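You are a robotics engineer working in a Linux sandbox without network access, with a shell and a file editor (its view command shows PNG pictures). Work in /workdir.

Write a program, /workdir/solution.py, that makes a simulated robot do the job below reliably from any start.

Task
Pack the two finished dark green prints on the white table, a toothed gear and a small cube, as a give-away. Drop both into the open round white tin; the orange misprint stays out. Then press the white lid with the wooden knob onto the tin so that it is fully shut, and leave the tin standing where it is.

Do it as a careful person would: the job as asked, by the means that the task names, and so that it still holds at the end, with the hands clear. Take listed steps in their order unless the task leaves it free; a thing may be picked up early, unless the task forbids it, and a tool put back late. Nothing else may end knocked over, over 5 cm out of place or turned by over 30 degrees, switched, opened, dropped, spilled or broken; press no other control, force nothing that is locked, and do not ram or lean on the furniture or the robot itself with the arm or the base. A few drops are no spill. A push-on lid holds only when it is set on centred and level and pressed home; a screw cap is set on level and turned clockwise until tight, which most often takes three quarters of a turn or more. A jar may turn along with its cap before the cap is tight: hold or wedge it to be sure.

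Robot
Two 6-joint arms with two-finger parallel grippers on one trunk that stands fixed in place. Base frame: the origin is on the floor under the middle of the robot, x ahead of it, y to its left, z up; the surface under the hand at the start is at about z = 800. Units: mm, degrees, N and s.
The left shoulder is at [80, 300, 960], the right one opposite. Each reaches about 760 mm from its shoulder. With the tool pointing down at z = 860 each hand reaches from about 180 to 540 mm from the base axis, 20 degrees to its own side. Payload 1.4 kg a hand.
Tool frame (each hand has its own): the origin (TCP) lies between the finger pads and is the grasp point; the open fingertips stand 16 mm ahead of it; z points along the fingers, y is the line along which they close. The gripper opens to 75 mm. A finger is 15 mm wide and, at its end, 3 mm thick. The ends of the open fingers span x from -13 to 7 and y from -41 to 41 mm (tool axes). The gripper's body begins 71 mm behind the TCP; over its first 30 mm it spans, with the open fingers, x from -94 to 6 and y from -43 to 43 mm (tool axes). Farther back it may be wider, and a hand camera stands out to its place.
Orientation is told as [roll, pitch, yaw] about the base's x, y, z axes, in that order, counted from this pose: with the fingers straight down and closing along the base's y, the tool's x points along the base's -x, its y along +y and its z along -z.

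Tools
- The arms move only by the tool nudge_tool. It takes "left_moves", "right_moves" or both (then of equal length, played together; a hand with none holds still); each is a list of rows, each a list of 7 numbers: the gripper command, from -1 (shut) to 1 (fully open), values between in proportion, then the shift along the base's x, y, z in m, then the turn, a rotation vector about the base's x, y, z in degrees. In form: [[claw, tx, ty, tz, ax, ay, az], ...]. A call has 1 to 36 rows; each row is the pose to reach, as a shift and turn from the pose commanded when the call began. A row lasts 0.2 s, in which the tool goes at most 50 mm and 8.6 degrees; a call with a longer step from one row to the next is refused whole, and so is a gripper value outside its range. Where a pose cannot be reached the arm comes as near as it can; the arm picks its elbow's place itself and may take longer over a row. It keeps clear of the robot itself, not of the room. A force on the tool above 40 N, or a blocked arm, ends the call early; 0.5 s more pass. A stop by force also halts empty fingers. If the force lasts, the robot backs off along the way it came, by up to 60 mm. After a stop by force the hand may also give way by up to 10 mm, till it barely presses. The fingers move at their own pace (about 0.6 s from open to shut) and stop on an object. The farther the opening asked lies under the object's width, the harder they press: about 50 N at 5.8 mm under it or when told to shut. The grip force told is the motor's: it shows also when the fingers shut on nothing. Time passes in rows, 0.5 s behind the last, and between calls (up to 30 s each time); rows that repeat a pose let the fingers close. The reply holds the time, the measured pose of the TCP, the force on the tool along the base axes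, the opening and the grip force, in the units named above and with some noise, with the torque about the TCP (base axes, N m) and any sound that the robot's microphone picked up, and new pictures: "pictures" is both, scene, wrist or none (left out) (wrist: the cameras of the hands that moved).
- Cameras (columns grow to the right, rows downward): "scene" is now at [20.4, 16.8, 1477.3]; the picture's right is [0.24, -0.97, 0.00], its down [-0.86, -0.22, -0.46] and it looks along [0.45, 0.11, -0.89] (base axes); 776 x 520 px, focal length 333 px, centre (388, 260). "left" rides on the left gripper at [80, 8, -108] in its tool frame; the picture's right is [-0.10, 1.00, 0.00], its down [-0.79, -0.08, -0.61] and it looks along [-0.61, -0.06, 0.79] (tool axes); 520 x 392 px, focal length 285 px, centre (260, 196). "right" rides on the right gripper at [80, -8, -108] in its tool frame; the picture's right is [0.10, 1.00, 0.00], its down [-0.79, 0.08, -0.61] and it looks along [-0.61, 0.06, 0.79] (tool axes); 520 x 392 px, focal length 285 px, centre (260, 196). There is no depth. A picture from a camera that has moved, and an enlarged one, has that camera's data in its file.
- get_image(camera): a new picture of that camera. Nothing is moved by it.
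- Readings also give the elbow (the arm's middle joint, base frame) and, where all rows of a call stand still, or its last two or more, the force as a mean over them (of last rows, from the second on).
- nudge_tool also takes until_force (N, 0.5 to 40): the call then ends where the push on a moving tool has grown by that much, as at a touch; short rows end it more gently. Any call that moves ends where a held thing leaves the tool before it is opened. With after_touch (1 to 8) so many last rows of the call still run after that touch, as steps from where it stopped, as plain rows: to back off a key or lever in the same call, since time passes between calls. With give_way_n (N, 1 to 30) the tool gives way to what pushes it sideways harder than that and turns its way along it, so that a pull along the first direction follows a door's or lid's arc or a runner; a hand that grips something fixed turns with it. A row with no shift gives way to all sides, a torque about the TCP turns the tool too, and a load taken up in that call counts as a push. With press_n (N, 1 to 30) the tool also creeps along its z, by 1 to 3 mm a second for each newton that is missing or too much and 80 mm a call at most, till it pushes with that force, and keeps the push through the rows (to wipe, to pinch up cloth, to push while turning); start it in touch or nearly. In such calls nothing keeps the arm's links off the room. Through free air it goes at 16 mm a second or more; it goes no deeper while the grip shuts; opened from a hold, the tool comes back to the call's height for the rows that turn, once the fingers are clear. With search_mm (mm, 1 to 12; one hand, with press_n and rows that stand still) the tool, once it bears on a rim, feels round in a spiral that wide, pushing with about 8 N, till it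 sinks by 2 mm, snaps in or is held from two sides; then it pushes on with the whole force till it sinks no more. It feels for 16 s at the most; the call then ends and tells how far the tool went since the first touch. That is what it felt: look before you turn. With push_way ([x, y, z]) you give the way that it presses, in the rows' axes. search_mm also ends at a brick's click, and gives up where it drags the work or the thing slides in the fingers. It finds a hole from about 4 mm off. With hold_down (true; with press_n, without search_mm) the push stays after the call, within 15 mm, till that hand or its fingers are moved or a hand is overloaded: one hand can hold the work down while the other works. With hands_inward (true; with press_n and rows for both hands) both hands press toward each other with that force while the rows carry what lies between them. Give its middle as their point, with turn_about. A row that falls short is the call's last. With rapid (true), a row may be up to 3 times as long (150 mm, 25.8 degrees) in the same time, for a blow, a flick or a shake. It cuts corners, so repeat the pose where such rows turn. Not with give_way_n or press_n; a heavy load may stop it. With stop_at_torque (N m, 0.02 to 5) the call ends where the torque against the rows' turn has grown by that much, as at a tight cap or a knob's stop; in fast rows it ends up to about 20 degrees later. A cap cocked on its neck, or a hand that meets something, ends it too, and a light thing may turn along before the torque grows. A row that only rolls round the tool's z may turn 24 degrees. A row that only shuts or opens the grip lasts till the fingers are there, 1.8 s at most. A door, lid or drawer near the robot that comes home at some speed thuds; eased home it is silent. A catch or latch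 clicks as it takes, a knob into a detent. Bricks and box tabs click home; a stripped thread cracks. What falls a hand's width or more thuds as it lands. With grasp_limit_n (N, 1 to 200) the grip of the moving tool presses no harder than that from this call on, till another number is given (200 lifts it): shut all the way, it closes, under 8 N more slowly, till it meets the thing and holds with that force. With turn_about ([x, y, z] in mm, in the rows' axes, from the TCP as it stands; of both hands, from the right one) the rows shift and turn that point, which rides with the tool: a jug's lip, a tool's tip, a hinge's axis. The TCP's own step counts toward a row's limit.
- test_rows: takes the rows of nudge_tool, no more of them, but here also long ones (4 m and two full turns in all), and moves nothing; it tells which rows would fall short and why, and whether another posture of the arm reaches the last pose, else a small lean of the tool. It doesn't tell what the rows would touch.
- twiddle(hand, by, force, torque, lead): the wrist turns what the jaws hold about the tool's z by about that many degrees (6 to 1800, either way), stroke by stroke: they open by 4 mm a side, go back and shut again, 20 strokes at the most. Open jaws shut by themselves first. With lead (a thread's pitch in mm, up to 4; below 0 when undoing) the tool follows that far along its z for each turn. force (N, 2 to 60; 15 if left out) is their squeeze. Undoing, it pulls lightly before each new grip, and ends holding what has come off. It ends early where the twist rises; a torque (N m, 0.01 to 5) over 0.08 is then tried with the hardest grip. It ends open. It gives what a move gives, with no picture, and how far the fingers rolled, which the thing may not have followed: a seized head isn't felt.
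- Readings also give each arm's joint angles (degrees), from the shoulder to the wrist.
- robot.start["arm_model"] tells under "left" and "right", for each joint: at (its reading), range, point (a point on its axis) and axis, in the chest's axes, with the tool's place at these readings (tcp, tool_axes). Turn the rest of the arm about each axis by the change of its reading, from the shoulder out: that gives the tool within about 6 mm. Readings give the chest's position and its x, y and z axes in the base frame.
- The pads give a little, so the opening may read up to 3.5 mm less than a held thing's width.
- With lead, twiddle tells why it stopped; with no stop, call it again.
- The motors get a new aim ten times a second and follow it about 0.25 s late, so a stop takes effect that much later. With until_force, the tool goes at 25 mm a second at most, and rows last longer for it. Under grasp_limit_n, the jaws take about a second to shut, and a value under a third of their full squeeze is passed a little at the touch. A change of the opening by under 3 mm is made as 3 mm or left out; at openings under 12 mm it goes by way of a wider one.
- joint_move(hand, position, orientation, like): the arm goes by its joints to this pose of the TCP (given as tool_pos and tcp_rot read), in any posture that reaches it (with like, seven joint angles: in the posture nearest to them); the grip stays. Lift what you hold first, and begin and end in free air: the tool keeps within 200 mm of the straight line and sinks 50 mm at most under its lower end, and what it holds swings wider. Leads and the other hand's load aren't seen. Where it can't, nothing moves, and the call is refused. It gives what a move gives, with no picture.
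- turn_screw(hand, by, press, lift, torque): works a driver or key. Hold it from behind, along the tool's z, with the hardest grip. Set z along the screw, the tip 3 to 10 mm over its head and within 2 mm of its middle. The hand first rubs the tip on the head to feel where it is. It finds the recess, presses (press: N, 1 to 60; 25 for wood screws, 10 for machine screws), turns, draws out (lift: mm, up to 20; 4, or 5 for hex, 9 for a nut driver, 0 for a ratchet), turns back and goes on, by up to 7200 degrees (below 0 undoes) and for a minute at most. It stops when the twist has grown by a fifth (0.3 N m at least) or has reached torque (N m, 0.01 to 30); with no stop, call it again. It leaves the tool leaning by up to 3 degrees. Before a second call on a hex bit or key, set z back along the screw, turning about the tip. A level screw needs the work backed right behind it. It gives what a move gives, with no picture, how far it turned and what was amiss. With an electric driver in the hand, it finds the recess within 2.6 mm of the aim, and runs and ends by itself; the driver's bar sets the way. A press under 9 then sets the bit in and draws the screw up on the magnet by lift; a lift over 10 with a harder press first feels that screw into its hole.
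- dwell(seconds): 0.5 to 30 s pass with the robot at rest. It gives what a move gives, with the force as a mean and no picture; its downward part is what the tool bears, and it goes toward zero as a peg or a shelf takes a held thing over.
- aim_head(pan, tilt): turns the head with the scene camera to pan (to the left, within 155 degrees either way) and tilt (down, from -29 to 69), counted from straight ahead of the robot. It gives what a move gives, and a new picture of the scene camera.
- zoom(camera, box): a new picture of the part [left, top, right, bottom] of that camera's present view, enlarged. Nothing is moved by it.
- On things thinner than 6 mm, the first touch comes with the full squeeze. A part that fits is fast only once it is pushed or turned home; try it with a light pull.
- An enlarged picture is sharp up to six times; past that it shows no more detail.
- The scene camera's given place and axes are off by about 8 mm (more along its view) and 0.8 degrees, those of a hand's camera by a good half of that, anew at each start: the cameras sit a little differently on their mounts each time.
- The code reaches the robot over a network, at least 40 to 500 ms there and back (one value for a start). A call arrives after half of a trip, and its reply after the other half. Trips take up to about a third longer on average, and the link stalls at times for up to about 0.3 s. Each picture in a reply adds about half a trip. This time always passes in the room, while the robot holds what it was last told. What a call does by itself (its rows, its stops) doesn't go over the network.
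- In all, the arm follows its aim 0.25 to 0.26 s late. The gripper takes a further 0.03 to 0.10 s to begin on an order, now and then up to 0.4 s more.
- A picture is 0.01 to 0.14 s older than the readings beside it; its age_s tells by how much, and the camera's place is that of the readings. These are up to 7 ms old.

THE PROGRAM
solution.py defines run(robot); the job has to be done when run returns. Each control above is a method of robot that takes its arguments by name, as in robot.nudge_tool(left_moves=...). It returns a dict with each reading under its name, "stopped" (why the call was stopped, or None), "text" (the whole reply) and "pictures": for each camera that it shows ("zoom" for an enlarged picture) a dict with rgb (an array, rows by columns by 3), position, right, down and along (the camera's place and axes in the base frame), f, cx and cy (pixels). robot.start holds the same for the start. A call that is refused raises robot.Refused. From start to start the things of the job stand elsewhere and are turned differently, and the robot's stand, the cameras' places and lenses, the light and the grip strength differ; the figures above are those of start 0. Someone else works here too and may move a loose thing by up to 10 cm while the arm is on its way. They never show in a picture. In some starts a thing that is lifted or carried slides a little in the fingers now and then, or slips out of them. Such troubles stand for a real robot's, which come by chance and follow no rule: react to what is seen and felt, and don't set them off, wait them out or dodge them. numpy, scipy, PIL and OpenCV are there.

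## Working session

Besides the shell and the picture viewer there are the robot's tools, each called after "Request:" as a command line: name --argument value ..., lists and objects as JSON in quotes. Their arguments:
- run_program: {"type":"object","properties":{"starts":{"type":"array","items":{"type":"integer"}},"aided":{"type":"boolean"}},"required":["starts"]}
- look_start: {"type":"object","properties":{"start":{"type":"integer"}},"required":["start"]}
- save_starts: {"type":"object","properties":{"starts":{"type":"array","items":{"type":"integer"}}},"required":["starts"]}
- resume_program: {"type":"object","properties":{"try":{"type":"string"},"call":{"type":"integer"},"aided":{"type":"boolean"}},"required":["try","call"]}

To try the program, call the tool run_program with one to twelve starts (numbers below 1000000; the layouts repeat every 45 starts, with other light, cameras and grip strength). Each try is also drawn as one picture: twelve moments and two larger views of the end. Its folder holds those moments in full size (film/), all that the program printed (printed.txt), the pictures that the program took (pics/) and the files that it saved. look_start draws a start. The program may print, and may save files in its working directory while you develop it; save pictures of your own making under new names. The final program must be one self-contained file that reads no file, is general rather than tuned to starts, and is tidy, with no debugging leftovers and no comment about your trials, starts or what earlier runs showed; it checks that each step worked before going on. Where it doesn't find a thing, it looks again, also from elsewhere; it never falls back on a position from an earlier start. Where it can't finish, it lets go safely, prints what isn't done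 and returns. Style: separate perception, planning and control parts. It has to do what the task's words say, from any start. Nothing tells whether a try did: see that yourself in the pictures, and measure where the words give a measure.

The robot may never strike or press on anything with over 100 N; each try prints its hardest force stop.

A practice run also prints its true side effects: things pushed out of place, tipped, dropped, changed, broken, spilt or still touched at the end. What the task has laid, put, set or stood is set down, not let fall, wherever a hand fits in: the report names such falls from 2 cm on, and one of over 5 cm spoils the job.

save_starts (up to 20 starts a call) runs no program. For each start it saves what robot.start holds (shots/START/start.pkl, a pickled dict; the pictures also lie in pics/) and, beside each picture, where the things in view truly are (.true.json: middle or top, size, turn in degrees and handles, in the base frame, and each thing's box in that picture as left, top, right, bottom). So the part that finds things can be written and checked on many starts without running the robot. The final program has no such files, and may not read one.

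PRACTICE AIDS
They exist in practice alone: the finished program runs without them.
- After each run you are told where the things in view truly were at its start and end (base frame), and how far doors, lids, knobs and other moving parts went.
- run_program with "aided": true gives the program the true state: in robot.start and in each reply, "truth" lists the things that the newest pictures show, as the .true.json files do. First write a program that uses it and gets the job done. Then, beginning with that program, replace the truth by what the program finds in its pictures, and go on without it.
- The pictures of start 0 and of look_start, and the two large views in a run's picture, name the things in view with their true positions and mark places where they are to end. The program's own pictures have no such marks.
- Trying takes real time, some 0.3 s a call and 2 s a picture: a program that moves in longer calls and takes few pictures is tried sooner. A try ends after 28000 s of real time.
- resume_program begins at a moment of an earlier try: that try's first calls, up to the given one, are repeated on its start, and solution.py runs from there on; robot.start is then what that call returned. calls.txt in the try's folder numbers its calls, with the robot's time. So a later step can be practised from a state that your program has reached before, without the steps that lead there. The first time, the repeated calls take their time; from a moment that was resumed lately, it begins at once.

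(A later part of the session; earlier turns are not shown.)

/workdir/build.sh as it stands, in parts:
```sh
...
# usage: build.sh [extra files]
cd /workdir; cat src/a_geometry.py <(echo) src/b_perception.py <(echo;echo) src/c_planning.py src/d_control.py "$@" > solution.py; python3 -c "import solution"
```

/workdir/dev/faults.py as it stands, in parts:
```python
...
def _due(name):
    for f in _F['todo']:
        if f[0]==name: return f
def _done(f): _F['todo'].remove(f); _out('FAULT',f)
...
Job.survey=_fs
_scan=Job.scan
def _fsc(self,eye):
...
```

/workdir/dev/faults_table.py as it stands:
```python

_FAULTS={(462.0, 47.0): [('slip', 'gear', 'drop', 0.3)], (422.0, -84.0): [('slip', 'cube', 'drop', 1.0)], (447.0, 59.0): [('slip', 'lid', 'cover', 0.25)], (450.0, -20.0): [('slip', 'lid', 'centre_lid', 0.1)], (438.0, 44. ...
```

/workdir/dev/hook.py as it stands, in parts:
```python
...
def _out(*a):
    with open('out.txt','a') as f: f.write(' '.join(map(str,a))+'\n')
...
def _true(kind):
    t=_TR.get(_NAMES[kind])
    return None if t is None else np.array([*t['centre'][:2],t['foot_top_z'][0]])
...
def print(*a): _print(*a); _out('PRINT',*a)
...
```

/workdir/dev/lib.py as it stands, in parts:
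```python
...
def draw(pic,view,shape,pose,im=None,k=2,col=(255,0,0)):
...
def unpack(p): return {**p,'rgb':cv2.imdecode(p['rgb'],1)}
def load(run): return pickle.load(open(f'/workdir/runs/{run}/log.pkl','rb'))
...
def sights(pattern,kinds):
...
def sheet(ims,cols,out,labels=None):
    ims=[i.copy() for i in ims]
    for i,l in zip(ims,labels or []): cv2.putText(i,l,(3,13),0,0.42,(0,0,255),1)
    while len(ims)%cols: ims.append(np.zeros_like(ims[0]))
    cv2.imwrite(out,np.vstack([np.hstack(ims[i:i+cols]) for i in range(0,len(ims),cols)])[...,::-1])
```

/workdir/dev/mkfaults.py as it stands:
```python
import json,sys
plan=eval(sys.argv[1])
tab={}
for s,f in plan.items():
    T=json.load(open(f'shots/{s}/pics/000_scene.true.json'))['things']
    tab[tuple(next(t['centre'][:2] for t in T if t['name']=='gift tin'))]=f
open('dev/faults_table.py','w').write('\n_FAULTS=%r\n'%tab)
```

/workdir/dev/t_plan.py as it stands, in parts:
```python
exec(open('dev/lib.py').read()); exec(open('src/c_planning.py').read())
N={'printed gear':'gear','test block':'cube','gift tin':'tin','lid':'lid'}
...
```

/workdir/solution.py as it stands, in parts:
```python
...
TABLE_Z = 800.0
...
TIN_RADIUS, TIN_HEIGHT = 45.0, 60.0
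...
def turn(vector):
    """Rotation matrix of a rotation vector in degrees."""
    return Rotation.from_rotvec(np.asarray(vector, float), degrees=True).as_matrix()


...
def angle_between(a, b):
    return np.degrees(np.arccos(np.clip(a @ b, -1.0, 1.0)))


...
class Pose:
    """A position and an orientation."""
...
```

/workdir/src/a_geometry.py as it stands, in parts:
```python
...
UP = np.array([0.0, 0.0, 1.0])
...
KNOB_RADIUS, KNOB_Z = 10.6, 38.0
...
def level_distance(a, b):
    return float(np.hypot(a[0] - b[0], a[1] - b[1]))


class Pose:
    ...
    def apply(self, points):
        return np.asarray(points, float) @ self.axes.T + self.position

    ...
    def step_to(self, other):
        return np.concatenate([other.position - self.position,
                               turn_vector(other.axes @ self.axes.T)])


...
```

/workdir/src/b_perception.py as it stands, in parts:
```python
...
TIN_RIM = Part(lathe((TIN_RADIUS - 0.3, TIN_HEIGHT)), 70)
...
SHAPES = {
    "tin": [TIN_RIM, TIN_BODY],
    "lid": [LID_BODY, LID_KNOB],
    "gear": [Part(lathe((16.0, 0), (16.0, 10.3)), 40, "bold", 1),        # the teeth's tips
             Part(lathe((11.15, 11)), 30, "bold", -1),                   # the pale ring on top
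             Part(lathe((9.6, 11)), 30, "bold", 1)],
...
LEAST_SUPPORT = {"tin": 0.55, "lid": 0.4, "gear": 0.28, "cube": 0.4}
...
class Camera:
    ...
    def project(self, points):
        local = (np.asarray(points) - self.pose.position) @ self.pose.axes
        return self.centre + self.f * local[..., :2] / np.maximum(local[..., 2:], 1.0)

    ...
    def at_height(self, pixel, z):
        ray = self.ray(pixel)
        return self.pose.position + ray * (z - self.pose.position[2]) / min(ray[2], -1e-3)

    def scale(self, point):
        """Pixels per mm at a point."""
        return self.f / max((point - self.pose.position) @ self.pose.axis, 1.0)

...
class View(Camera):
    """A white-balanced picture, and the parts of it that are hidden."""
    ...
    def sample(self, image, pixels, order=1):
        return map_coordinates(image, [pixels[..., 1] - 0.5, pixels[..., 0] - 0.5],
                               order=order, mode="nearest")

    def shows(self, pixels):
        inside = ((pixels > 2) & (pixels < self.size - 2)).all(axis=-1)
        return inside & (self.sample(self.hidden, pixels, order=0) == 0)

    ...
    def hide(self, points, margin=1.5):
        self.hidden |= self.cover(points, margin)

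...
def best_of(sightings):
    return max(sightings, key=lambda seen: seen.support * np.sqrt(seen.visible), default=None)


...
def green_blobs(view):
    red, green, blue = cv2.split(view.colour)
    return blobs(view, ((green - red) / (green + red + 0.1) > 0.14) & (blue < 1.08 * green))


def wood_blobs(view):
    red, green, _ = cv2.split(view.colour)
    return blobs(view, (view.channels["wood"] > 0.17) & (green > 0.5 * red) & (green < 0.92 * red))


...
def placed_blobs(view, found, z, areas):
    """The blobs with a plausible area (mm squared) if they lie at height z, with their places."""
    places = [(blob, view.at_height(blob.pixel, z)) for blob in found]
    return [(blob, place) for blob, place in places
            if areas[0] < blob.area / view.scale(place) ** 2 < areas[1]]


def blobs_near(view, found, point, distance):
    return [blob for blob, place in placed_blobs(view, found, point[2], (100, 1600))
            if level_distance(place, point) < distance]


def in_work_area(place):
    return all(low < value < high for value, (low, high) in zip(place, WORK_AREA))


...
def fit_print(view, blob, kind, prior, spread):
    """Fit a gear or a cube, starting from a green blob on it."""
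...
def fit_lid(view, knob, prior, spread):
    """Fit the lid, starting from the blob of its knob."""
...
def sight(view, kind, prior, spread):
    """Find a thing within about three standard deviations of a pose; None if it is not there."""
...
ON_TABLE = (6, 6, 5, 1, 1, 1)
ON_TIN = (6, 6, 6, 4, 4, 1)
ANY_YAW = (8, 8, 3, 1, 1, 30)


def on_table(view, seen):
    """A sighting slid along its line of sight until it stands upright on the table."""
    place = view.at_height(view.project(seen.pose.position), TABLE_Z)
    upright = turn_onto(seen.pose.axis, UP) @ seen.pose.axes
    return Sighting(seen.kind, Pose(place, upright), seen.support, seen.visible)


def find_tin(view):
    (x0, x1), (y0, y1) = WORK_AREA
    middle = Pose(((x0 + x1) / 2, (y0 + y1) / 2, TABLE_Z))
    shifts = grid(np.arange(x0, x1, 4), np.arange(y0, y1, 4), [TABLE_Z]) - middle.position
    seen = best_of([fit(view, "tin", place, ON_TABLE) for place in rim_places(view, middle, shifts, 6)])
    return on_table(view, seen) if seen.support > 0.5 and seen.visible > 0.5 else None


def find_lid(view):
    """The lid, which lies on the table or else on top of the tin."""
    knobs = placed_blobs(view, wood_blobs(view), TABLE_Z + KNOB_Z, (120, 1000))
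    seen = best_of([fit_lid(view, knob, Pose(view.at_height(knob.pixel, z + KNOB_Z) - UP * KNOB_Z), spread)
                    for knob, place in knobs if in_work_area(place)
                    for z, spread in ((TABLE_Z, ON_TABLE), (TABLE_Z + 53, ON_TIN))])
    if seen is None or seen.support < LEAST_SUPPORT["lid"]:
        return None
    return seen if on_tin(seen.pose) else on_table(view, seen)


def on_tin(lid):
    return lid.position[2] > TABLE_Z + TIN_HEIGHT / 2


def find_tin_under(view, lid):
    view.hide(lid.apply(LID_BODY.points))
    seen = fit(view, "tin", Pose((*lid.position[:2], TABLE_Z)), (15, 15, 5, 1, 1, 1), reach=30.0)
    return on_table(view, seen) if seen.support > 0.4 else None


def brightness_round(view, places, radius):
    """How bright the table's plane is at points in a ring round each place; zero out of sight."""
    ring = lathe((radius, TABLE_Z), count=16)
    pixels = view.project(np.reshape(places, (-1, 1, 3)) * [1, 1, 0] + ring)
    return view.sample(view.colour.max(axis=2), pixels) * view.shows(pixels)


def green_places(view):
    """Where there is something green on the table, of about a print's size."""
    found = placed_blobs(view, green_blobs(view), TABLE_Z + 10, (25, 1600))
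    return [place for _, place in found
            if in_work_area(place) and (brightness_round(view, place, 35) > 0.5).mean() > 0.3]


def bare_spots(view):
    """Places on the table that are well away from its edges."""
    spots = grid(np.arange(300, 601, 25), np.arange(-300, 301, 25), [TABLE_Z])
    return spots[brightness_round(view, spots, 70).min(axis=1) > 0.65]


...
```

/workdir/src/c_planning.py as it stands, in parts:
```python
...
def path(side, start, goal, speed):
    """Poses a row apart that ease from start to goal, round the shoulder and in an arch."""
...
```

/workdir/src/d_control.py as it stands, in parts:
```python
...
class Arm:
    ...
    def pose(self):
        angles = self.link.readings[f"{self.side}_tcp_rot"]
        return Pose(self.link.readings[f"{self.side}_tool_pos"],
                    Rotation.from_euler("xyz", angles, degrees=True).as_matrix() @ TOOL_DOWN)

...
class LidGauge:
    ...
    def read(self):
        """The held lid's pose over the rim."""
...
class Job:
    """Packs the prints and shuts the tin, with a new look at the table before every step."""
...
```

View /workdir/pics/spots.png

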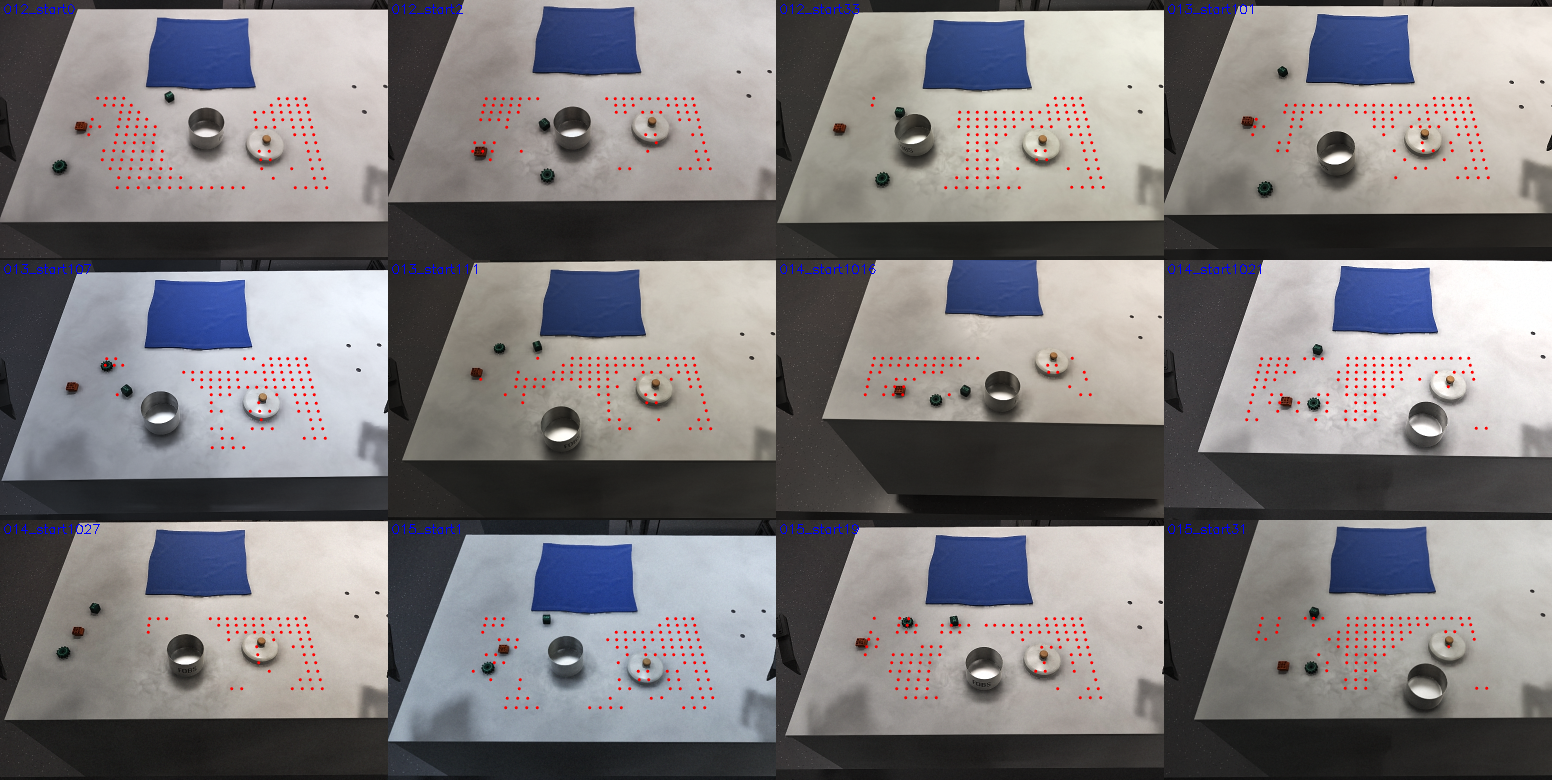

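```bash
cd /workdir; python3 - <<'E'
def sub(f,a,b):
    s=open(f).read(); assert s.count(a)==1,(f,a,s.count(a)); open(f,'w').write(s.replace(a,b))
V='src/b_perception.py'
sub(V,'''def brightness_round(view, places, radius):
    """How bright the table's plane is at points in a ring round each place; zero out of sight."""
''','''def table_round(view, places, radius):
    """The share of a ring round each place in which the bright table top shows."""
''')
sub(V,'''    return view.sample(view.colour.max(axis=2), pixels) * view.shows(pixels)
''','''    return ((view.sample(view.colour.max(axis=2), pixels) > 0.5) & view.shows(pixels)).mean(axis=1)
''')
sub(V,'''    return [place for _, place in found
            if in_work_area(place) and (brightness_round(view, place, 35) > 0.5).mean() > 0.3]
''','''    return [place for _, place in found if in_work_area(place) and table_round(view, place, 35) > 0.3]
''')
sub(V,'spots[brightness_round(view, spots, 70).min(axis=1) > 0.65]','spots[table_round(view, spots, 70) == 1]')
s=open('dev/faults.py').read()
a=s.index('_scan=Job.scan'); b=s.index('_home=')
s=s[:a]+'''_ft=find_things
def find_things(eye,view,known_tin=None):
    r=_ft(eye,view,known_tin); f=_due('blind')
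    if not isinstance(eye,Head): _out('LOOKOUT',eye.arm.side,{k:(p.position,None if _true(k) is None else p.position-_true(k)) for k,p in r.items()})
    if f:
        if isinstance(eye,Head): r.pop(f[1],None)
        elif f[1] in r: _done(f)
    return r
'''+s[b:]
open('dev/faults.py','w').write(s)
E
python3 dev/mkfaults.py "{6:[('slip','cube','drop',1.0)],20:[('setdown','gear'),('setdown','lid')],10:[('slip','gear','drop',1.0)],11:[('slip','lid','cover',1.0)],21:[('slip','lid','cover',.7)],22:[('setdown','cube'),('slip','gear','take',.9)],23:[('slip','lid','take',.8),('moved','cube',(-30,30),1)],27:[('slip','cube','drop',.75)],28:[('slip','gear','drop',.8)],29:[('setdown','lid'),('moved','gear',(0,45),0)],34:[('slip','lid','sink',.1)],35:[('slip','gear','drop',.5),('slip','cube','drop',.5)]}"; ./build.sh dev/hook.py dev/faults_table.py dev/faults.py
```

```text
(no output)
```

Request:
run_program --starts '[6,20,10,11,21,22,23,27,28,29,34,35]' --aided true

```text
start 6: the program ran to its end; ended at 233 s after 115 calls; force stops 0; side effects: none; picture: runs/016_start6/film.png
truly, at the start (base frame, mm): printed gear middle [438.0, 110.0, 805.0], turned -152.0 degrees; gift tin middle [422.0, -84.0, 830.0], turned 10.0 degrees; test block middle [563.0, 11.0, 810.0], turned -23.0 degrees; misprinted test block middle [440.0, 262.0, 807.0], turned 90.0 degrees; lid middle [540.0, -160.0, 822.0], turned 90.0 degrees
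truly, at the end (base frame, mm): printed gear middle [428.0, -96.0, 809.0], turned -165.0 degrees; gift tin middle [421.0, -85.0, 830.0], turned 10.0 degrees; test block middle [440.0, -70.0, 819.0], turned -109.0 degrees; misprinted test block middle [440.0, 262.0, 807.0], turned 90.0 degrees; lid middle [421.0, -85.0, 868.0], turned 106.0 degrees
Trying again: the cube is not in the fingers.
Trying again: the cube is not where it was.
The cube slipped and is nowhere on the table: it counts as fallen into the tin.
Both prints are packed and the tin is shut.

start 20: the program ran to its end; ended at 238 s after 133 calls; force stops 0; side effects: none; picture: runs/016_start20/film.png
truly, at the start (base frame, mm): printed gear middle [522.0, 209.0, 805.0], turned -33.0 degrees; gift tin middle [473.0, -17.0, 830.0], turned 140.0 degrees; test block middle [472.0, 158.0, 810.0], turned 82.0 degrees; misprinted test block middle [466.0, 262.0, 807.0], turned 90.0 degrees; lid middle [540.0, -160.0, 822.0], turned 90.0 degrees
truly, at the end (base frame, mm): gift tin middle [472.0, -18.0, 830.0], turned 140.0 degrees; test block middle [473.0, -22.0, 825.0], turned 54.0 degrees; misprinted test block middle [466.0, 262.0, 807.0], turned 90.0 degrees; lid middle [472.0, -18.0, 868.0], turned 113.0 degrees
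Both prints are packed and the tin is shut.

start 10: the program ran to its end; ended at 634 s after 278 calls; force stops 0; side effects: none; picture: runs/016_start10/film.png
truly, at the start (base frame, mm): printed gear middle [422.0, 191.0, 805.0], turned -61.0 degrees; gift tin middle [372.0, 52.0, 830.0], turned 87.0 degrees; test block middle [453.0, 123.0, 810.0], turned -98.0 degrees; misprinted test block middle [372.0, 262.0, 807.0], turned 90.0 degrees; lid middle [490.0, -160.0, 822.0], turned 90.0 degrees
truly, at the end (base frame, mm): printed gear middle [373.0, 53.0, 809.0], turned -82.0 degrees; gift tin middle [372.0, 52.0, 830.0], turned 87.0 degrees; test block middle [453.0, 123.0, 810.0], turned -98.0 degrees; misprinted test block middle [372.0, 262.0, 807.0], turned 90.0 degrees; lid middle [490.0, -160.0, 822.0], turned 90.0 degrees
Trying again: the gear is not in the fingers.
Trying again: the gear is not where it was.
Trying again: the gear is not where it was.
Trying again: the gear is not where it was.
Trying again: the gear is not where it was.
Trying again: the gear is not where it was.
Trying again: the gear is not where it was.
Trying again: the gear is not where it was.
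Trying again: the gear is not where it was.
Trying again: the gear is not where it was.
Trying again: the gear is not where it was.
Trying again: the gear is not where it was.
Trying again: the gear is not where it was.
Trying again: the gear is not where it was.
Not done: the gear is not in the tin, the cube is not in the tin, the tin is not shut.

start 11: the program ran to its end; ended at 173 s after 94 calls; force stops 0; side effects: none; picture: runs/016_start11/film.png
truly, at the start (base frame, mm): printed gear middle [308.0, 224.0, 805.0], turned -124.0 degrees; gift tin middle [387.0, 59.0, 830.0], turned -143.0 degrees; test block middle [680.0, 236.0, 810.0], turned -128.0 degrees; misprinted test block middle [499.0, 304.0, 807.0], turned 90.0 degrees; lid middle [440.0, -160.0, 822.0], turned 90.0 degrees
truly, at the end (base frame, mm): printed gear middle [391.0, 54.0, 809.0], turned -148.0 degrees; gift tin middle [386.0, 59.0, 830.0], turned -143.0 degrees; test block middle [384.0, 58.0, 825.0], turned -129.0 degrees; misprinted test block middle [499.0, 304.0, 807.0], turned 90.0 degrees; lid middle [386.0, 59.0, 868.0], turned 113.0 degrees
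Trying again: the lid is not in the fingers.
Both prints are packed and the tin is shut.

start 21: the program ran to its end; ended at 542 s after 227 calls; force stops 0; side effects: none; picture: runs/016_start21/film.png
truly, at the start (base frame, mm): printed gear middle [639.0, 277.0, 805.0], turned -70.0 degrees; gift tin middle [364.0, 76.0, 830.0], turned -50.0 degrees; test block middle [643.0, 165.0, 810.0], turned 25.0 degrees; misprinted test block middle [549.0, 325.0, 807.0], turned 90.0 degrees; lid middle [490.0, -160.0, 822.0], turned 90.0 degrees
truly, at the end (base frame, mm): printed gear middle [365.0, 75.0, 809.0], turned -106.0 degrees; gift tin middle [364.0, 76.0, 830.0], turned -50.0 degrees; test block middle [360.0, 78.0, 825.0], turned -45.0 degrees; misprinted test block middle [549.0, 325.0, 807.0], turned 90.0 degrees; lid middle [400.0, 30.0, 852.0], turned 139.0 degrees
Trying again: the lid is not in the fingers.
Trying again: the lid is not to be seen.
Trying again: the lid is not to be seen.
Trying again: the lid is not to be seen.
Trying again: the lid is not to be seen.
Trying again: the lid is not to be seen.
Trying again: the lid is not to be seen.
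Trying again: the lid is not to be seen.
Trying again: the lid is not to be seen.
Trying again: the lid is not to be seen.
Trying again: the lid is not to be seen.
Trying again: the lid is not to be seen.
Not done: the tin is not shut.

start 22: the program ran to its end; ended at 210 s after 112 calls; force stops 0; side effects: none; picture: runs/016_start22/film.png
truly, at the start (base frame, mm): printed gear middle [495.0, 227.0, 805.0], turned -11.0 degrees; gift tin middle [356.0, -132.0, 830.0], turned 102.0 degrees; test block middle [503.0, 28.0, 810.0], turned 96.0 degrees; misprinted test block middle [427.0, 262.0, 807.0], turned 90.0 degrees; lid middle [490.0, -160.0, 822.0], turned 90.0 degrees
truly, at the end (base frame, mm): printed gear middle [360.0, -140.0, 809.0], turned -55.0 degrees; gift tin middle [357.0, -133.0, 830.0], turned 102.0 degrees; test block middle [358.0, -132.0, 825.0], turned 118.0 degrees; misprinted test block middle [427.0, 262.0, 807.0], turned 90.0 degrees; lid middle [357.0, -133.0, 868.0], turned 102.0 degrees
Both prints are packed and the tin is shut.

start 23: the program ran to its end; ended at 176 s after 83 calls; force stops 0; side effects: none; picture: runs/016_start23/film.png
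truly, at the start (base frame, mm): printed gear middle [323.0, 273.0, 805.0], turned 143.0 degrees; gift tin middle [538.0, 27.0, 830.0], turned -24.0 degrees; test block middle [352.0, 150.0, 810.0], turned -118.0 degrees; misprinted test block middle [450.0, 262.0, 807.0], turned 90.0 degrees; lid middle [440.0, -160.0, 822.0], turned 90.0 degrees
truly, at the end (base frame, mm): printed gear middle [553.0, 23.0, 809.0], turned 116.0 degrees; gift tin middle [538.0, 30.0, 830.0], turned -25.0 degrees; test block middle [548.0, 24.0, 825.0], turned -115.0 degrees; misprinted test block middle [450.0, 262.0, 807.0], turned 90.0 degrees
Both prints are packed and the tin is shut.

start 27: the program ran to its end; ended at 222 s after 104 calls; force stops 0; side effects: none; picture: runs/016_start27/film.png
truly, at the start (base frame, mm): printed gear middle [568.0, 211.0, 805.0], turned -71.0 degrees; gift tin middle [430.0, 106.0, 830.0], turned 32.0 degrees; test block middle [639.0, 125.0, 810.0], turned 26.0 degrees; lid middle [440.0, -260.0, 822.0], turned 90.0 degrees; misprinted test block middle [499.0, 266.0, 807.0], turned 90.0 degrees
truly, at the end (base frame, mm): printed gear middle [431.0, 94.0, 809.0], turned -89.0 degrees; gift tin middle [430.0, 103.0, 830.0], turned 31.0 degrees; misprinted test block middle [499.0, 266.0, 807.0], turned 90.0 degrees; lid middle [430.0, 103.0, 868.0], turned 131.0 degrees
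Trying again: the cube is not in the fingers.
The cube slipped and is nowhere on the table: it counts as fallen into the tin.
Both prints are packed and the tin is shut.

start 28: the program ran to its end; ended at 231 s after 108 calls; force stops 0; side effects: none; picture: runs/016_start28/film.png
truly, at the start (base frame, mm): printed gear middle [406.0, 274.0, 805.0], turned 61.0 degrees; gift tin middle [528.0, 59.0, 830.0], turned -166.0 degrees; test block middle [595.0, 182.0, 810.0], turned -111.0 degrees; misprinted test block middle [499.0, 365.0, 807.0], turned 90.0 degrees; lid middle [440.0, -160.0, 822.0], turned 90.0 degrees
truly, at the end (base frame, mm): printed gear middle [509.0, 50.0, 809.0], turned 147.0 degrees; gift tin middle [528.0, 61.0, 830.0], turned -167.0 degrees; misprinted test block middle [499.0, 365.0, 807.0], turned 90.0 degrees; lid middle [528.0, 61.0, 868.0], turned 113.0 degrees
Trying again: the gear is not in the fingers.
The gear slipped and is nowhere on the table: it counts as fallen into the tin.
Both prints are packed and the tin is shut.

start 29: the program ran to its end; ended at 232 s after 112 calls; force stops 0; side effects: none; picture: runs/016_start29/film.png
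truly, at the start (base frame, mm): printed gear middle [453.0, 39.0, 805.0], turned -97.0 degrees; gift tin middle [447.0, -152.0, 830.0], turned -124.0 degrees; test block middle [513.0, 55.0, 810.0], turned 153.0 degrees; misprinted test block middle [485.0, 212.0, 807.0], turned 90.0 degrees; lid middle [590.0, -210.0, 822.0], turned 90.0 degrees
truly, at the end (base frame, mm): gift tin middle [448.0, -153.0, 830.0], turned -124.0 degrees; test block middle [442.0, -155.0, 825.0], turned 117.0 degrees; lid middle [448.0, -153.0, 868.0], turned 105.0 degrees; misprinted test block middle [485.0, 212.0, 807.0], turned 90.0 degrees
Both prints are packed and the tin is shut.

start 34: the program ran to its end; ended at 226 s after 106 calls; force stops 0; side effects: none; picture: runs/016_start34/film.png
truly, at the start (base frame, mm): printed gear middle [444.0, 58.0, 805.0], turned -76.0 degrees; gift tin middle [314.0, -192.0, 830.0], turned 12.0 degrees; test block middle [497.0, 29.0, 810.0], turned -25.0 degrees; misprinted test block middle [361.0, 212.0, 807.0], turned 90.0 degrees; lid middle [440.0, -210.0, 822.0], turned 90.0 degrees
truly, at the end (base frame, mm): printed gear middle [320.0, -190.0, 809.0], turned -82.0 degrees; gift tin middle [315.0, -192.0, 830.0], turned 11.0 degrees; test block middle [497.0, 29.0, 810.0], turned -25.0 degrees; misprinted test block middle [361.0, 212.0, 807.0], turned 90.0 degrees; lid middle [440.0, -210.0, 822.0], turned 90.0 degrees
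Trying again: the cube is not where it was.
Trying again: the cube is not where it was.
Trying again: the cube is not where it was.
Trying again: the cube is not where it was.
Trying again: the cube is not where it was.
Trying again: the cube is not where it was.
Trying again: the cube is not where it was.
Trying again: the cube is not where it was.
Trying again: the cube is not where it was.
Trying again: the cube is not where it was.
Trying again: the cube is not where it was.
Trying again: the cube is not where it was.
Trying again: the cube is not where it was.
Not done: the cube is not in the tin, the tin is not shut.

start 35: the program ran to its end; ended at 304 s after 153 calls; force stops 0; side effects: none; picture: runs/016_start35/film.png
truly, at the start (base frame, mm): printed gear middle [382.0, 62.0, 805.0], turned 18.0 degrees; gift tin middle [423.0, -51.0, 830.0], turned 0.0 degrees; test block middle [464.0, 165.0, 810.0], turned -27.0 degrees; misprinted test block middle [485.0, 262.0, 807.0], turned 90.0 degrees; lid middle [540.0, -160.0, 822.0], turned 90.0 degrees
truly, at the end (base frame, mm): gift tin middle [425.0, -54.0, 830.0], turned 0.0 degrees; test block middle [431.0, -61.0, 825.0], turned -40.0 degrees; misprinted test block middle [485.0, 262.0, 807.0], turned 90.0 degrees; lid middle [425.0, -54.0, 868.0], turned 108.0 degrees
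Trying again: the gear is not in the fingers.
Trying again: the cube is not in the fingers.
Both prints are packed and the tin is shut.
```

```bash
cd /workdir; grep -v "^  #" runs/016_start34/out.txt | cut -c1-330 | sed -n '1,24p'; echo; sed -n '/FAULT (/,$p' runs/016_start10/out.txt | grep -v "^  #" | cut -c1-400 | head -9; echo;  sed -n '/FAULT (/,$p' runs/016_start6/out.txt | grep -v "^  #" | cut -c1-400 | head -14; echo; sed -n '/FAULT (/,$p' runs/016_start21/out.txt | grep -v "^  #" | cut -c1-400 | head -9; cat dev/v_sight.py
```

```text
FAULTS [('slip', 'lid', 'sink', 0.1)]
#8 survey {'lid': (array([ 440.2, -190. ]), array([ 0.2, 20. ])), 'tin': (array([ 317.3, -176. ]), array([ 3.3, 16. ])), 'cube': (array([494.6,  43.9]), array([-2.4, 14.9])), 'gear': (array([442.4,  71.7]), array([-1.6, 13.7]))} 46
PLAN gear ('right', 24, 25) true [444.  58. 800.]
#10 mount right [ 2.6  2.8  4.6 -0.2 -0.1  0.1] 0.66
#11 sight gear sup 0.79 vis 1.00 pos [439.5  60.  803.8] step [ -2.8 -11.7   3.8   1.    0.7   4.4] tilt [1.  0.7] err [-4.5  2.   3.8]
#14 sight gear sup 0.76 vis 1.00 pos [442.1  57.4 802.8] step [ 2.6 -2.6 -1.1  0.1  0.1 -5.3] tilt [1.2 0.7] err [-1.9 -0.6  2.8]
#16 shut gear 30.7 true [445.  57. 800.]
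#19 sight tin sup 0.87 vis 0.66 pos [ 312.9 -190.3  798.1] step [-4.1 -0.1 -4.7  0.4  0.5  5.6] tilt [0.4 0.5] err [-1.1  1.7 -1.9]
#21 sight tin sup 0.79 vis 0.67 pos [ 312.8 -190.1  798.2] step [-0.1  0.2  0.1  0.4  0.2  0.2] tilt [0.8 0.8] err [-1.2  1.9 -1.8]
  MOVED printed gear [320.0, -190.0, 817.0] [320.0, -190.0, 809.0] tilt 0
#29 survey {'lid': (array([ 440.2, -190. ]), array([ 0.2, 20. ])), 'tin': (array([ 318.4, -175.8]), array([ 3.4, 16.2])), 'cube': (array([494.6,  43.9]), array([-2.4, 14.9]))} 46
PLAN cube ('left', -24, 20) true [497.  29. 800.]
#31 mount left [ 1.2 -0.4 -1.3 -0.1  0.  -0.3] 0.66
#32 sight cube NONE 
PRINT Trying again: the cube is not where it was.
#36 survey {'lid': (array([ 440.1, -190. ]), array([ 0.1, 20. ])), 'tin': (array([ 318.4, -175.8]), array([ 3.4, 16.2])), 'cube': (array([494.6,  43.9]), array([-2.4, 14.9]))} 46
PLAN cube ('left', -24, 20) true [497.  29. 800.]
#37 mount left [ 1.2 -0.4 -1.3 -0.1  0.  -0.3] 0.66
#38 sight cube NONE 
PRINT Trying again: the cube is not where it was.
#42 survey {'lid': (array([ 440.2, -190. ]), array([ 0.2, 20. ])), 'tin': (array([ 318.5, -175.9]), array([ 3.5, 16.1])), 'cube': (array([494.6,  43.9]), array([-2.4, 14.9]))} 46
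PLAN cube ('left', -24, 20) true [497.  29. 800.]
#43 mount left [ 1.2 -0.4 -1.3 -0.1  0.  -0.3] 0.66
#44 sight cube NONE 

FAULT ('slip', 'gear', 'drop', 1.0)
  !! call 19 ['heard: thud'] None
PRINT Trying again: the gear is not in the fingers.
#31 sight tin sup 0.82 vis 1.00 pos [374.8  45.1 798.6] step [-10.5  -1.3  -1.4   0.   -1.5  -0.2] tilt [ 0.  -1.5] err [ 2.8 -6.9 -1.4]
LOOKOUT left {'tin': (array([385.3,  46.7, 800. ]), array([13.3, -5.3,  0. ])), 'cube': (array([468.8, 118.1, 800. ]), array([15.8, -4.9,  0. ])), 'gear': (array([ 297.5, -146.5,  800. ]), array([ -75.5, -199.5,   -4. ]))}
#36 survey {'lid': (array([ 498.5, -166.5]), array([ 8.5, -6.5])), 'tin': (array([385.4,  46.4]), array([13.4, -5.6])), 'cube': (array([467.3, 115.7]), array([14.3, -7.3])), 'gear': (array([ 297.5, -146.5]), array([ -75.5, -199.5]))} 36
PLAN gear ('left', -62, 20) true [373.  53. 804.]
#37 mount left [ 1.2 -6.5 -0.7  0.1  0.1  0.5] 0.7
#38 sight gear NONE 

FAULT ('slip', 'cube', 'drop', 1.0)
PRINT Trying again: the cube is not in the fingers.
#52 sight tin sup 0.77 vis 1.00 pos [412.7 -74.4 780. ] step [  3.   18.8 -20.    3.6   2.8   0. ] tilt [3.6 2.8] err [ -8.3  10.6 -20. ]
LOOKOUT left {'lid': (array([ 531.9, -167.5,  800. ]), array([-8.1, -7.5,  0. ])), 'tin': (array([408.9, -93.4, 800. ]), array([-12.1,  -8.4,   0. ])), 'cube': (array([ 317.3, -274.4,  800. ]), array([-122.7, -204.4,   -4. ]))}
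#55 survey {'lid': (array([ 525.7, -167.3]), array([-14.3,  -7.3])), 'tin': (array([409.7, -93.2]), array([-11.3,  -8.2])), 'cube': (array([ 317.3, -274.4]), array([-122.7, -204.4]))} 35
PLAN cube ('right', 6, 20) true [440. -70. 804.]
#57 mount right [-4.4  3.3 -3.3 -0.1  0.1 -0.1] 0.66
#58 sight cube NONE 
PRINT Trying again: the cube is not where it was.
#68 sight tin sup 0.77 vis 1.00 pos [412.3 -74.4 779.8] step [  2.6  18.8 -20.2   3.7   2.9   0.1] tilt [3.7 2.9] err [ -8.7  10.6 -20.2]
LOOKOUT left {'lid': (array([ 532.4, -168.2,  800. ]), array([-7.6, -8.2,  0. ])), 'tin': (array([409. , -93.2, 800. ]), array([-12. ,  -8.2,   0. ]))}
#72 sight tin sup 0.84 vis 1.00 pos [417.9 -79.6 794.5] step [ 8.2 13.6 -5.5 -0.7  0.1 -0.2] tilt [-0.7  0.1] err [-3.1  5.4 -5.5]
LOOKOUT right {'lid': (array([ 532.7, -166.5,  800. ]), array([-7.3, -6.5,  0. ])), 'tin': (array([409. , -93.2, 800. ]), array([-12. ,  -8.2,   0. ]))}
PRINT The cube slipped and is nowhere on the table: it counts as fallen into the tin.

FAULT ('slip', 'lid', 'cover', 0.7)
PRINT Trying again: the lid is not in the fingers.
#70 sight tin sup 0.74 vis 1.00 pos [369.   71.  796.8] step [-3.4 -3.4 -3.2  0.7 -2.2  0. ] tilt [ 0.7 -2.2] err [ 5.  -5.  -3.2]
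LOOKOUT left {'tin': (array([373.3,  77.7, 800. ]), array([9.3, 1.7, 0. ])), 'cube': (array([ 268. , -118.5,  800. ]), array([ -92. , -196.5,  -15. ])), 'gear': (array([ 271.8, -148.5,  800. ]), array([ -93.2, -223.5,   -4. ]))}
#75 sight tin NONE 
LOOKOUT right {'tin': (array([367.6, 101. , 800. ]), array([ 3.6, 25. ,  0. ]))}
PRINT Trying again: the lid is not to be seen.
#85 sight tin sup 0.77 vis 1.00 pos [368.6  71.1 797. ] step [-3.7 -3.5 -3.   0.6 -2.1  0. ] tilt [ 0.6 -2.1] err [ 4.6 -4.9 -3. ]
LOOKOUT left {'tin': (array([373. ,  74.6, 800. ]), array([ 9. , -1.4,  0. ])), 'cube': (array([ 282.6, -117.8,  800. ]), array([ -77.4, -195.8,  -15. ])), 'gear': (array([ 274.6, -147.7,  800. ]), array([ -90.4, -222.7,   -4. ]))}
exec(open('/workdir/dev/lib.py').read())
pat,kind,r,cols,size,mx=sys.argv[1],sys.argv[2],float(sys.argv[3]),int(sys.argv[4]),int(sys.argv[5]),int(sys.argv[6])
ims=[];L=[]
for c in sights(pat,[kind]):
    p=c['seen'] or c['prior']; v=c['view']
    pic=dict(c['pic']); pic['rgb']=np.clip(255*(pic['rgb']/255.)**0.65,0,255).astype(np.uint8)
    ims.append(crop(draw(pic,v,SHAPES[kind],p),v,p.apply(SHAPES[kind][-1].points.mean(0)*(0.5 if kind=='lid' else 1)),r,size=size)); L.append(f"{c['run'][9:]}#{c['n']} {c['support'] or 0:.2f}")
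sheet(ims[:mx],cols,'/tmp/s.png',L)
```

```bash
cd /workdir; cat > /tmp/q.py <<'E'
exec(open('/workdir/dev/lib.py').read())
ims=[];lab=[]
c=next(sights('016_start34',['cube'])); v=c['view']
im=draw(c['pic'],v,SHAPES['cube'],c['prior'],k=1); ims.append(im); lab.append('34 cube')
print(v.colour[tuple(v.project(c['true'].apply(UP*15)).astype(int)[::-1])],[(b.area,b.pixel) for b in green_blobs(v)][:5],v.scale(c['prior'].position),c['prior'].position, np.degrees(np.arctan2(c['prior'].axes[1,0],c['prior'].axes[0,0])),c['true'].position)
for b in blobs_near(v,green_blobs(v),c['prior'].apply(UP*8),58):
    s=fit_print(v,b,'cube',c['prior'],c['spread']); print(s.support,s.pose.position)
def zoom(run,n):
    e=[e for e in load(run) if e['type']=='call'][n-1]; return unpack(e['reply']['pictures']['zoom'])['rgb']
for run,n in (('016_start10',32),('016_start10',35),('016_start10',34),('016_start21',71),('016_start21',64)):
    try: ims.append(cv2.resize(zoom(run,n),(520,392))); lab.append(f'{run} {n}')
    except Exception as e: print(run,n,e)
sheet([cv2.resize(i,(520,392)) for i in ims],3,'/tmp/s.png',lab)
E
python3 /tmp/q.py; sed -n 60,76p runs/016_start21/calls.txt | tr '\n' ';'
```

```text
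[0.77 0.78 0.78] [(np.int32(2354), array([186.53, 205.05])), (np.int32(13), array([163.27, 179.5 ])), (np.int32(5), array([169.7, 178.9])), (np.int32(2), array([193.5, 175. ])), (np.int32(1), array([168.5, 182.5]))] 2.434265185694441 [494.55  43.86 800.  ] 65.96572092895964 [497.  29. 800.]
60 104.2 s nudge_tool;61 107.4 s nudge_tool;62 111.8 s nudge_tool;63 117.6 s nudge_tool;64 117.7 s zoom;65 120.3 s aim_head;66 120.5 s zoom;67 123.2 s aim_head;68 123.4 s zoom;69 131.4 s nudge_tool;70 131.5 s zoom;71 132.0 s zoom;72 132.8 s zoom;73 139.9 s nudge_tool;74 146.7 s nudge_tool;75 146.7 s zoom;76 147.2 s zoom;
```

View /tmp/s.png

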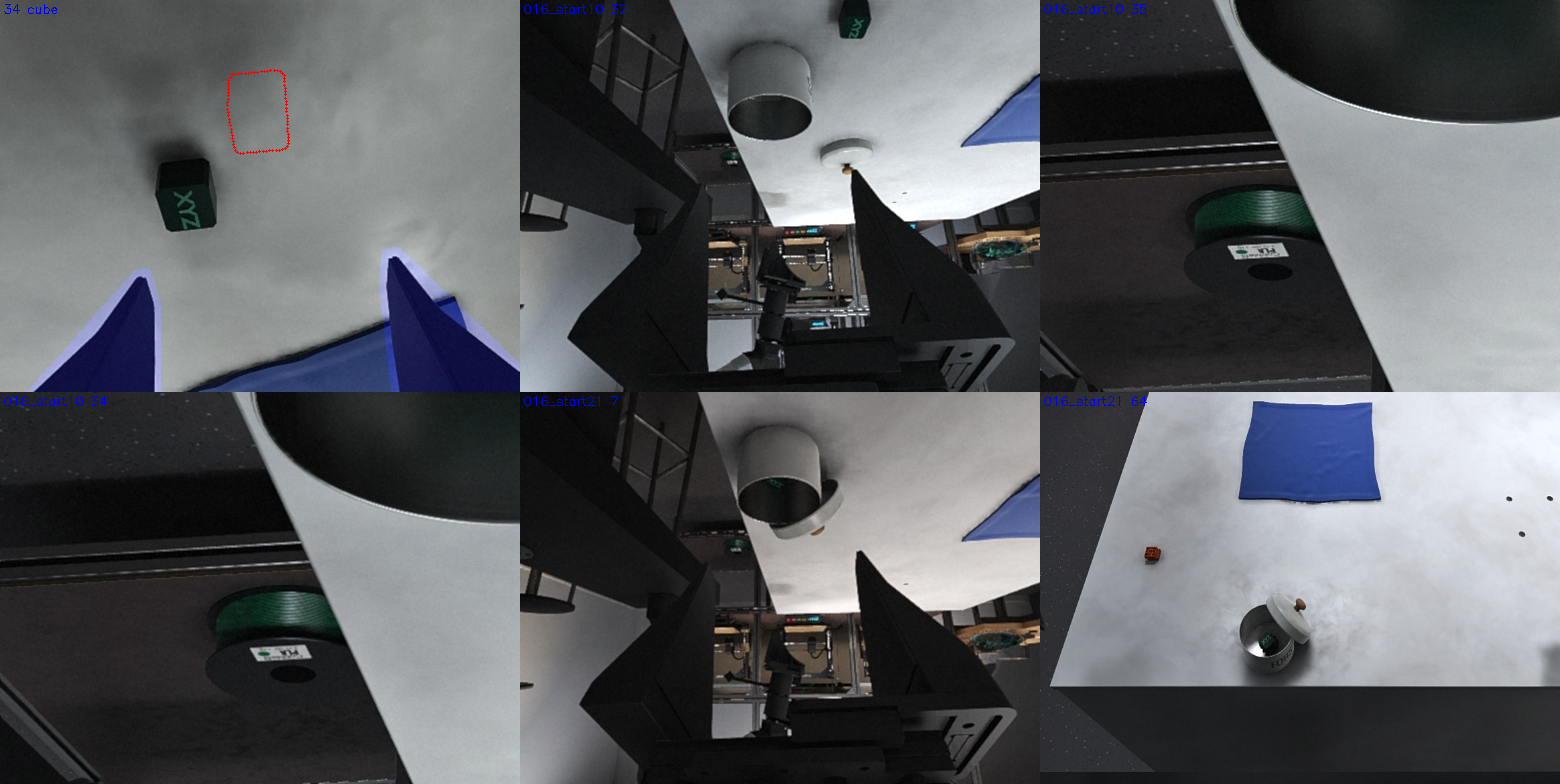

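```bash
cd /workdir; cat > /tmp/q.py <<'E'
exec(open('/workdir/dev/lib.py').read())
c=next(sights('016_start34',['cube'])); v=c['view']
s=sight(v,'cube',c['prior'],np.array([30,30,10,3,3,30])); print(s.support,s.pose.position,c['prior'].step_to(s.pose),c['true'].position, v.pose.position)
print(v.at_height(green_blobs(v)[0].pixel,808)-c['prior'].position)
# distribution of blob offsets
D=[]
for c in sights('01[2-6]*',['cube','gear','lid']):
    if c['spread'][0]<10 or not c['seen']: continue
    v=c['view']; z=KNOB_Z if c['kind']=='lid' else 8
    B=wood_blobs(v) if c['kind']=='lid' else green_blobs(v)
    P=[p for b,p in placed_blobs(v,B,c['prior'].position[2]+z,(100,1600))]
    if P: D.append((min(level_distance(p,c['prior'].position) for p in P),c['kind'],c['run']))
D.sort(reverse=True); print(len(D),[(round(d),k,r) for d,k,r in D[:14]])
E
python3 /tmp/q.py
```

```text
0.8879682752706956 [505.8    0.69 813.82] [ 11.25 -43.17  13.82  -3.93  -2.66   0.15] [497.  29. 800.] [392.87  98.74 978.58]
[ 26.74 -56.51   8.  ]
192 [(72, 'lid', '015_start9'), (66, 'lid', '015_start9'), (55, 'gear', '015_start12'), (45, 'lid', '013_start105'), (41, 'gear', '014_start1029'), (38, 'cube', '016_start27'), (37, 'cube', '016_start23'), (36, 'lid', '012_start8'), (34, 'cube', '012_start2'), (33, 'gear', '015_start31'), (32, 'cube', '013_start101'), (32, 'lid', '015_start7'), (31, 'cube', '015_start7'), (31, 'cube', '012_start5')]
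```

```bash
cd /workdir; python3 - <<'E'
def sub(f,a,b):
    s=open(f).read(); assert s.count(a)==1,(f,a,s.count(a)); open(f,'w').write(s.replace(a,b))
P='src/c_planning.py'; C='src/d_control.py'; V='src/b_perception.py'
s=open(V).read()
a=s.index('def find_lid(view):'); b=s.index('def on_tin(lid):')
s=s[:a]+'''def find_lid(view):
    """The lid, which lies on the table or on top of the tin, or else leans against it."""
    knobs = [blob for blob, place in placed_blobs(view, wood_blobs(view), TABLE_Z + KNOB_Z, (120, 1000))
             if in_work_area(place)]

    def best(guesses):
        return best_of([fit_lid(view, knob, Pose(view.at_height(knob.pixel, TABLE_Z + knob_z)
                                                 - axes @ UP * KNOB_Z, axes), spread)
                        for knob in knobs for knob_z, axes, spread in guesses])

    level = best([(KNOB_Z, np.eye(3), ON_TABLE), (KNOB_Z + 53, np.eye(3), ON_TIN)])
    if level is None:
        return None
    if level.support < 0.6:
        leaning = best([(66, turn(turn(UP * heading) @ [40, 0, 0]), LEANING)
                        for heading in range(0, 360, 30)])
        if leaning.support > max(level.support + 0.1, 0.5):
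            return leaning
    if level.support < LEAST_SUPPORT["lid"]:
        return None
    return level if on_tin(level.pose) else on_table(view, level)


'''+s[b:]
open(V,'w').write(s)
sub(V,'''def on_tin(lid):
    return lid.position[2] > TABLE_Z + TIN_HEIGHT / 2
''','''def on_tin(lid):
    return lid.position[2] > TABLE_Z + TIN_HEIGHT / 2 and angle_between(lid.axis, UP) < 20
''')
sub(V,'ON_TIN = (6, 6, 6, 4, 4, 1)\n','ON_TIN = (6, 6, 6, 4, 4, 1)\nLEANING = (8, 8, 8, 10, 10, 1)\n')
sub(V,'''    return ((view.sample(view.colour.max(axis=2), pixels) > 0.5) & view.shows(pixels)).mean(axis=1)
''','''    shown = view.shows(pixels)
    bright = view.sample(view.colour.max(axis=2), pixels) > 0.45
    return (bright & shown).sum(axis=1) / np.maximum(shown.sum(axis=1), 10)
''')
sub(V,'table_round(view, place, 35) > 0.3]','table_round(view, place, 30) > 0.55]')
E
cat > /tmp/q.py <<'E'
exec(open('/workdir/dev/lib.py').read())
out=[]; sup=[]
import solution
for d in sorted(glob.glob('runs/01[2-6]*')):
    run=os.path.basename(d); n=0; prev=None
    for e in load(run):
        if e['type']!='call': continue
        n+=1
        if 'zoom' in e['reply']['pictures'] and e['args']['camera']=='scene' and e['args']['box'][2]-e['args']['box'][0]>300:
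            first=prev is None; prev=1
            if not(first or run in('016_start21','015_start9') and 60<n<90): continue
            pic=unpack(e['reply']['pictures']['zoom']); v=View(pic)
            t0=time.time(); l=find_lid(v); t=find_tin(v)
            if first:
                sup.append(l.support)
                if angle_between(l.pose.axis,UP)>1: print('TILT',run,l.support)
            else: print(run,n,l and (l.support,l.pose.position,angle_between(l.pose.axis,UP)),t and (t.support,t.pose.position),e['truth']['lid']['centre'],e['truth']['lid']['tilt'],e['truth']['gift tin']['centre'],time.time()-t0)
            if t: v.hide(t.pose.apply(TIN_RIM.points))
            out+=[(float(table_round(v,p,30)[0]),run,p.round()) for _,p in placed_blobs(v,green_blobs(v),TABLE_Z+10,(25,1600)) if in_work_area(p)]
out.sort(key=lambda x:x[0]); print(out[:8]); print(np.percentile(sup,[0,10,50]))
E
python3 /tmp/q.py
```

```text
TILT 015_start1 0.4583768967500864
015_start9 77 (0.9050897732037512, array([413.2, -45.3, 832.6]), np.float64(49.93316162829625)) (0.712618271280903, array([446.3, -18.2, 800. ])) [401.0, -58.0, 851.0] 50 [450.0, -20.0, 830.0] 4.190509796142578
015_start9 83 (0.9036246466258433, array([413.3, -45.3, 832.7]), np.float64(49.96006599156129)) (0.7208683307257236, array([446.3, -18.1, 800. ])) [401.0, -58.0, 851.0] 50 [450.0, -20.0, 830.0] 4.3076560497283936
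015_start9 88 (0.9051141303254854, array([413.3, -45.3, 832.6]), np.float64(49.9124079048431)) (0.7079710411716604, array([446.4, -18.1, 800. ])) [401.0, -58.0, 851.0] 50 [450.0, -20.0, 830.0] 4.446691513061523
016_start21 64 (0.6931117515341065, array([393.7,  43.5, 847.6]), np.float64(59.27113499019197)) (0.6675571084109052, array([372.4,  74.4, 800. ])) [400.0, 30.0, 852.0] 58 [364.0, 76.0, 830.0] 4.4561076164245605
016_start21 66 (0.6651254800086113, array([393.7,  43.9, 846.6]), np.float64(59.32697696190733)) (0.6378127184784979, array([371.3,  74.4, 800. ])) [400.0, 30.0, 852.0] 58 [364.0, 76.0, 830.0] 2.5333032608032227
016_start21 68 (0.6804627376242758, array([393.8,  42.5, 848.3]), np.float64(59.51599344879214)) (0.6798149737300023, array([373.1,  74. , 800. ])) [400.0, 30.0, 852.0] 58 [364.0, 76.0, 830.0] 4.5197365283966064
016_start21 79 (0.7162903467898764, array([393.6,  43.5, 848.1]), np.float64(59.29231236745939)) (0.6553175953216269, array([372.3,  74.6, 800. ])) [400.0, 30.0, 852.0] 58 [364.0, 76.0, 830.0] 4.590120077133179
016_start21 81 (0.6585595566777813, array([393.7,  43.8, 846.5]), np.float64(59.2574699676532)) (0.6375133928750587, array([371.3,  74.4, 800. ])) [400.0, 30.0, 852.0] 58 [364.0, 76.0, 830.0] 4.466931343078613
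016_start21 83 (0.688387256572059, array([393.2,  42.3, 849.4]), np.float64(59.48897225334985)) (0.690246700418037, array([373.1,  74.1, 800. ])) [400.0, 30.0, 852.0] 58 [364.0, 76.0, 830.0] 2.6295011043548584
[(1.0, '012_start0', array([376., 348., 810.])), (1.0, '012_start0', array([601.,  91., 810.])), (1.0, '012_start13', array([640., 146., 810.])), (1.0, '012_start13', array([722.,  69., 810.])), (1.0, '012_start14', array([482.,  73., 810.])), (1.0, '012_start14', array([592., 152., 810.])), (1.0, '012_start16', array([418., 240., 810.])), (1.0, '012_start16', array([647.,  33., 810.]))]
[0.5 0.6 0.6]
```

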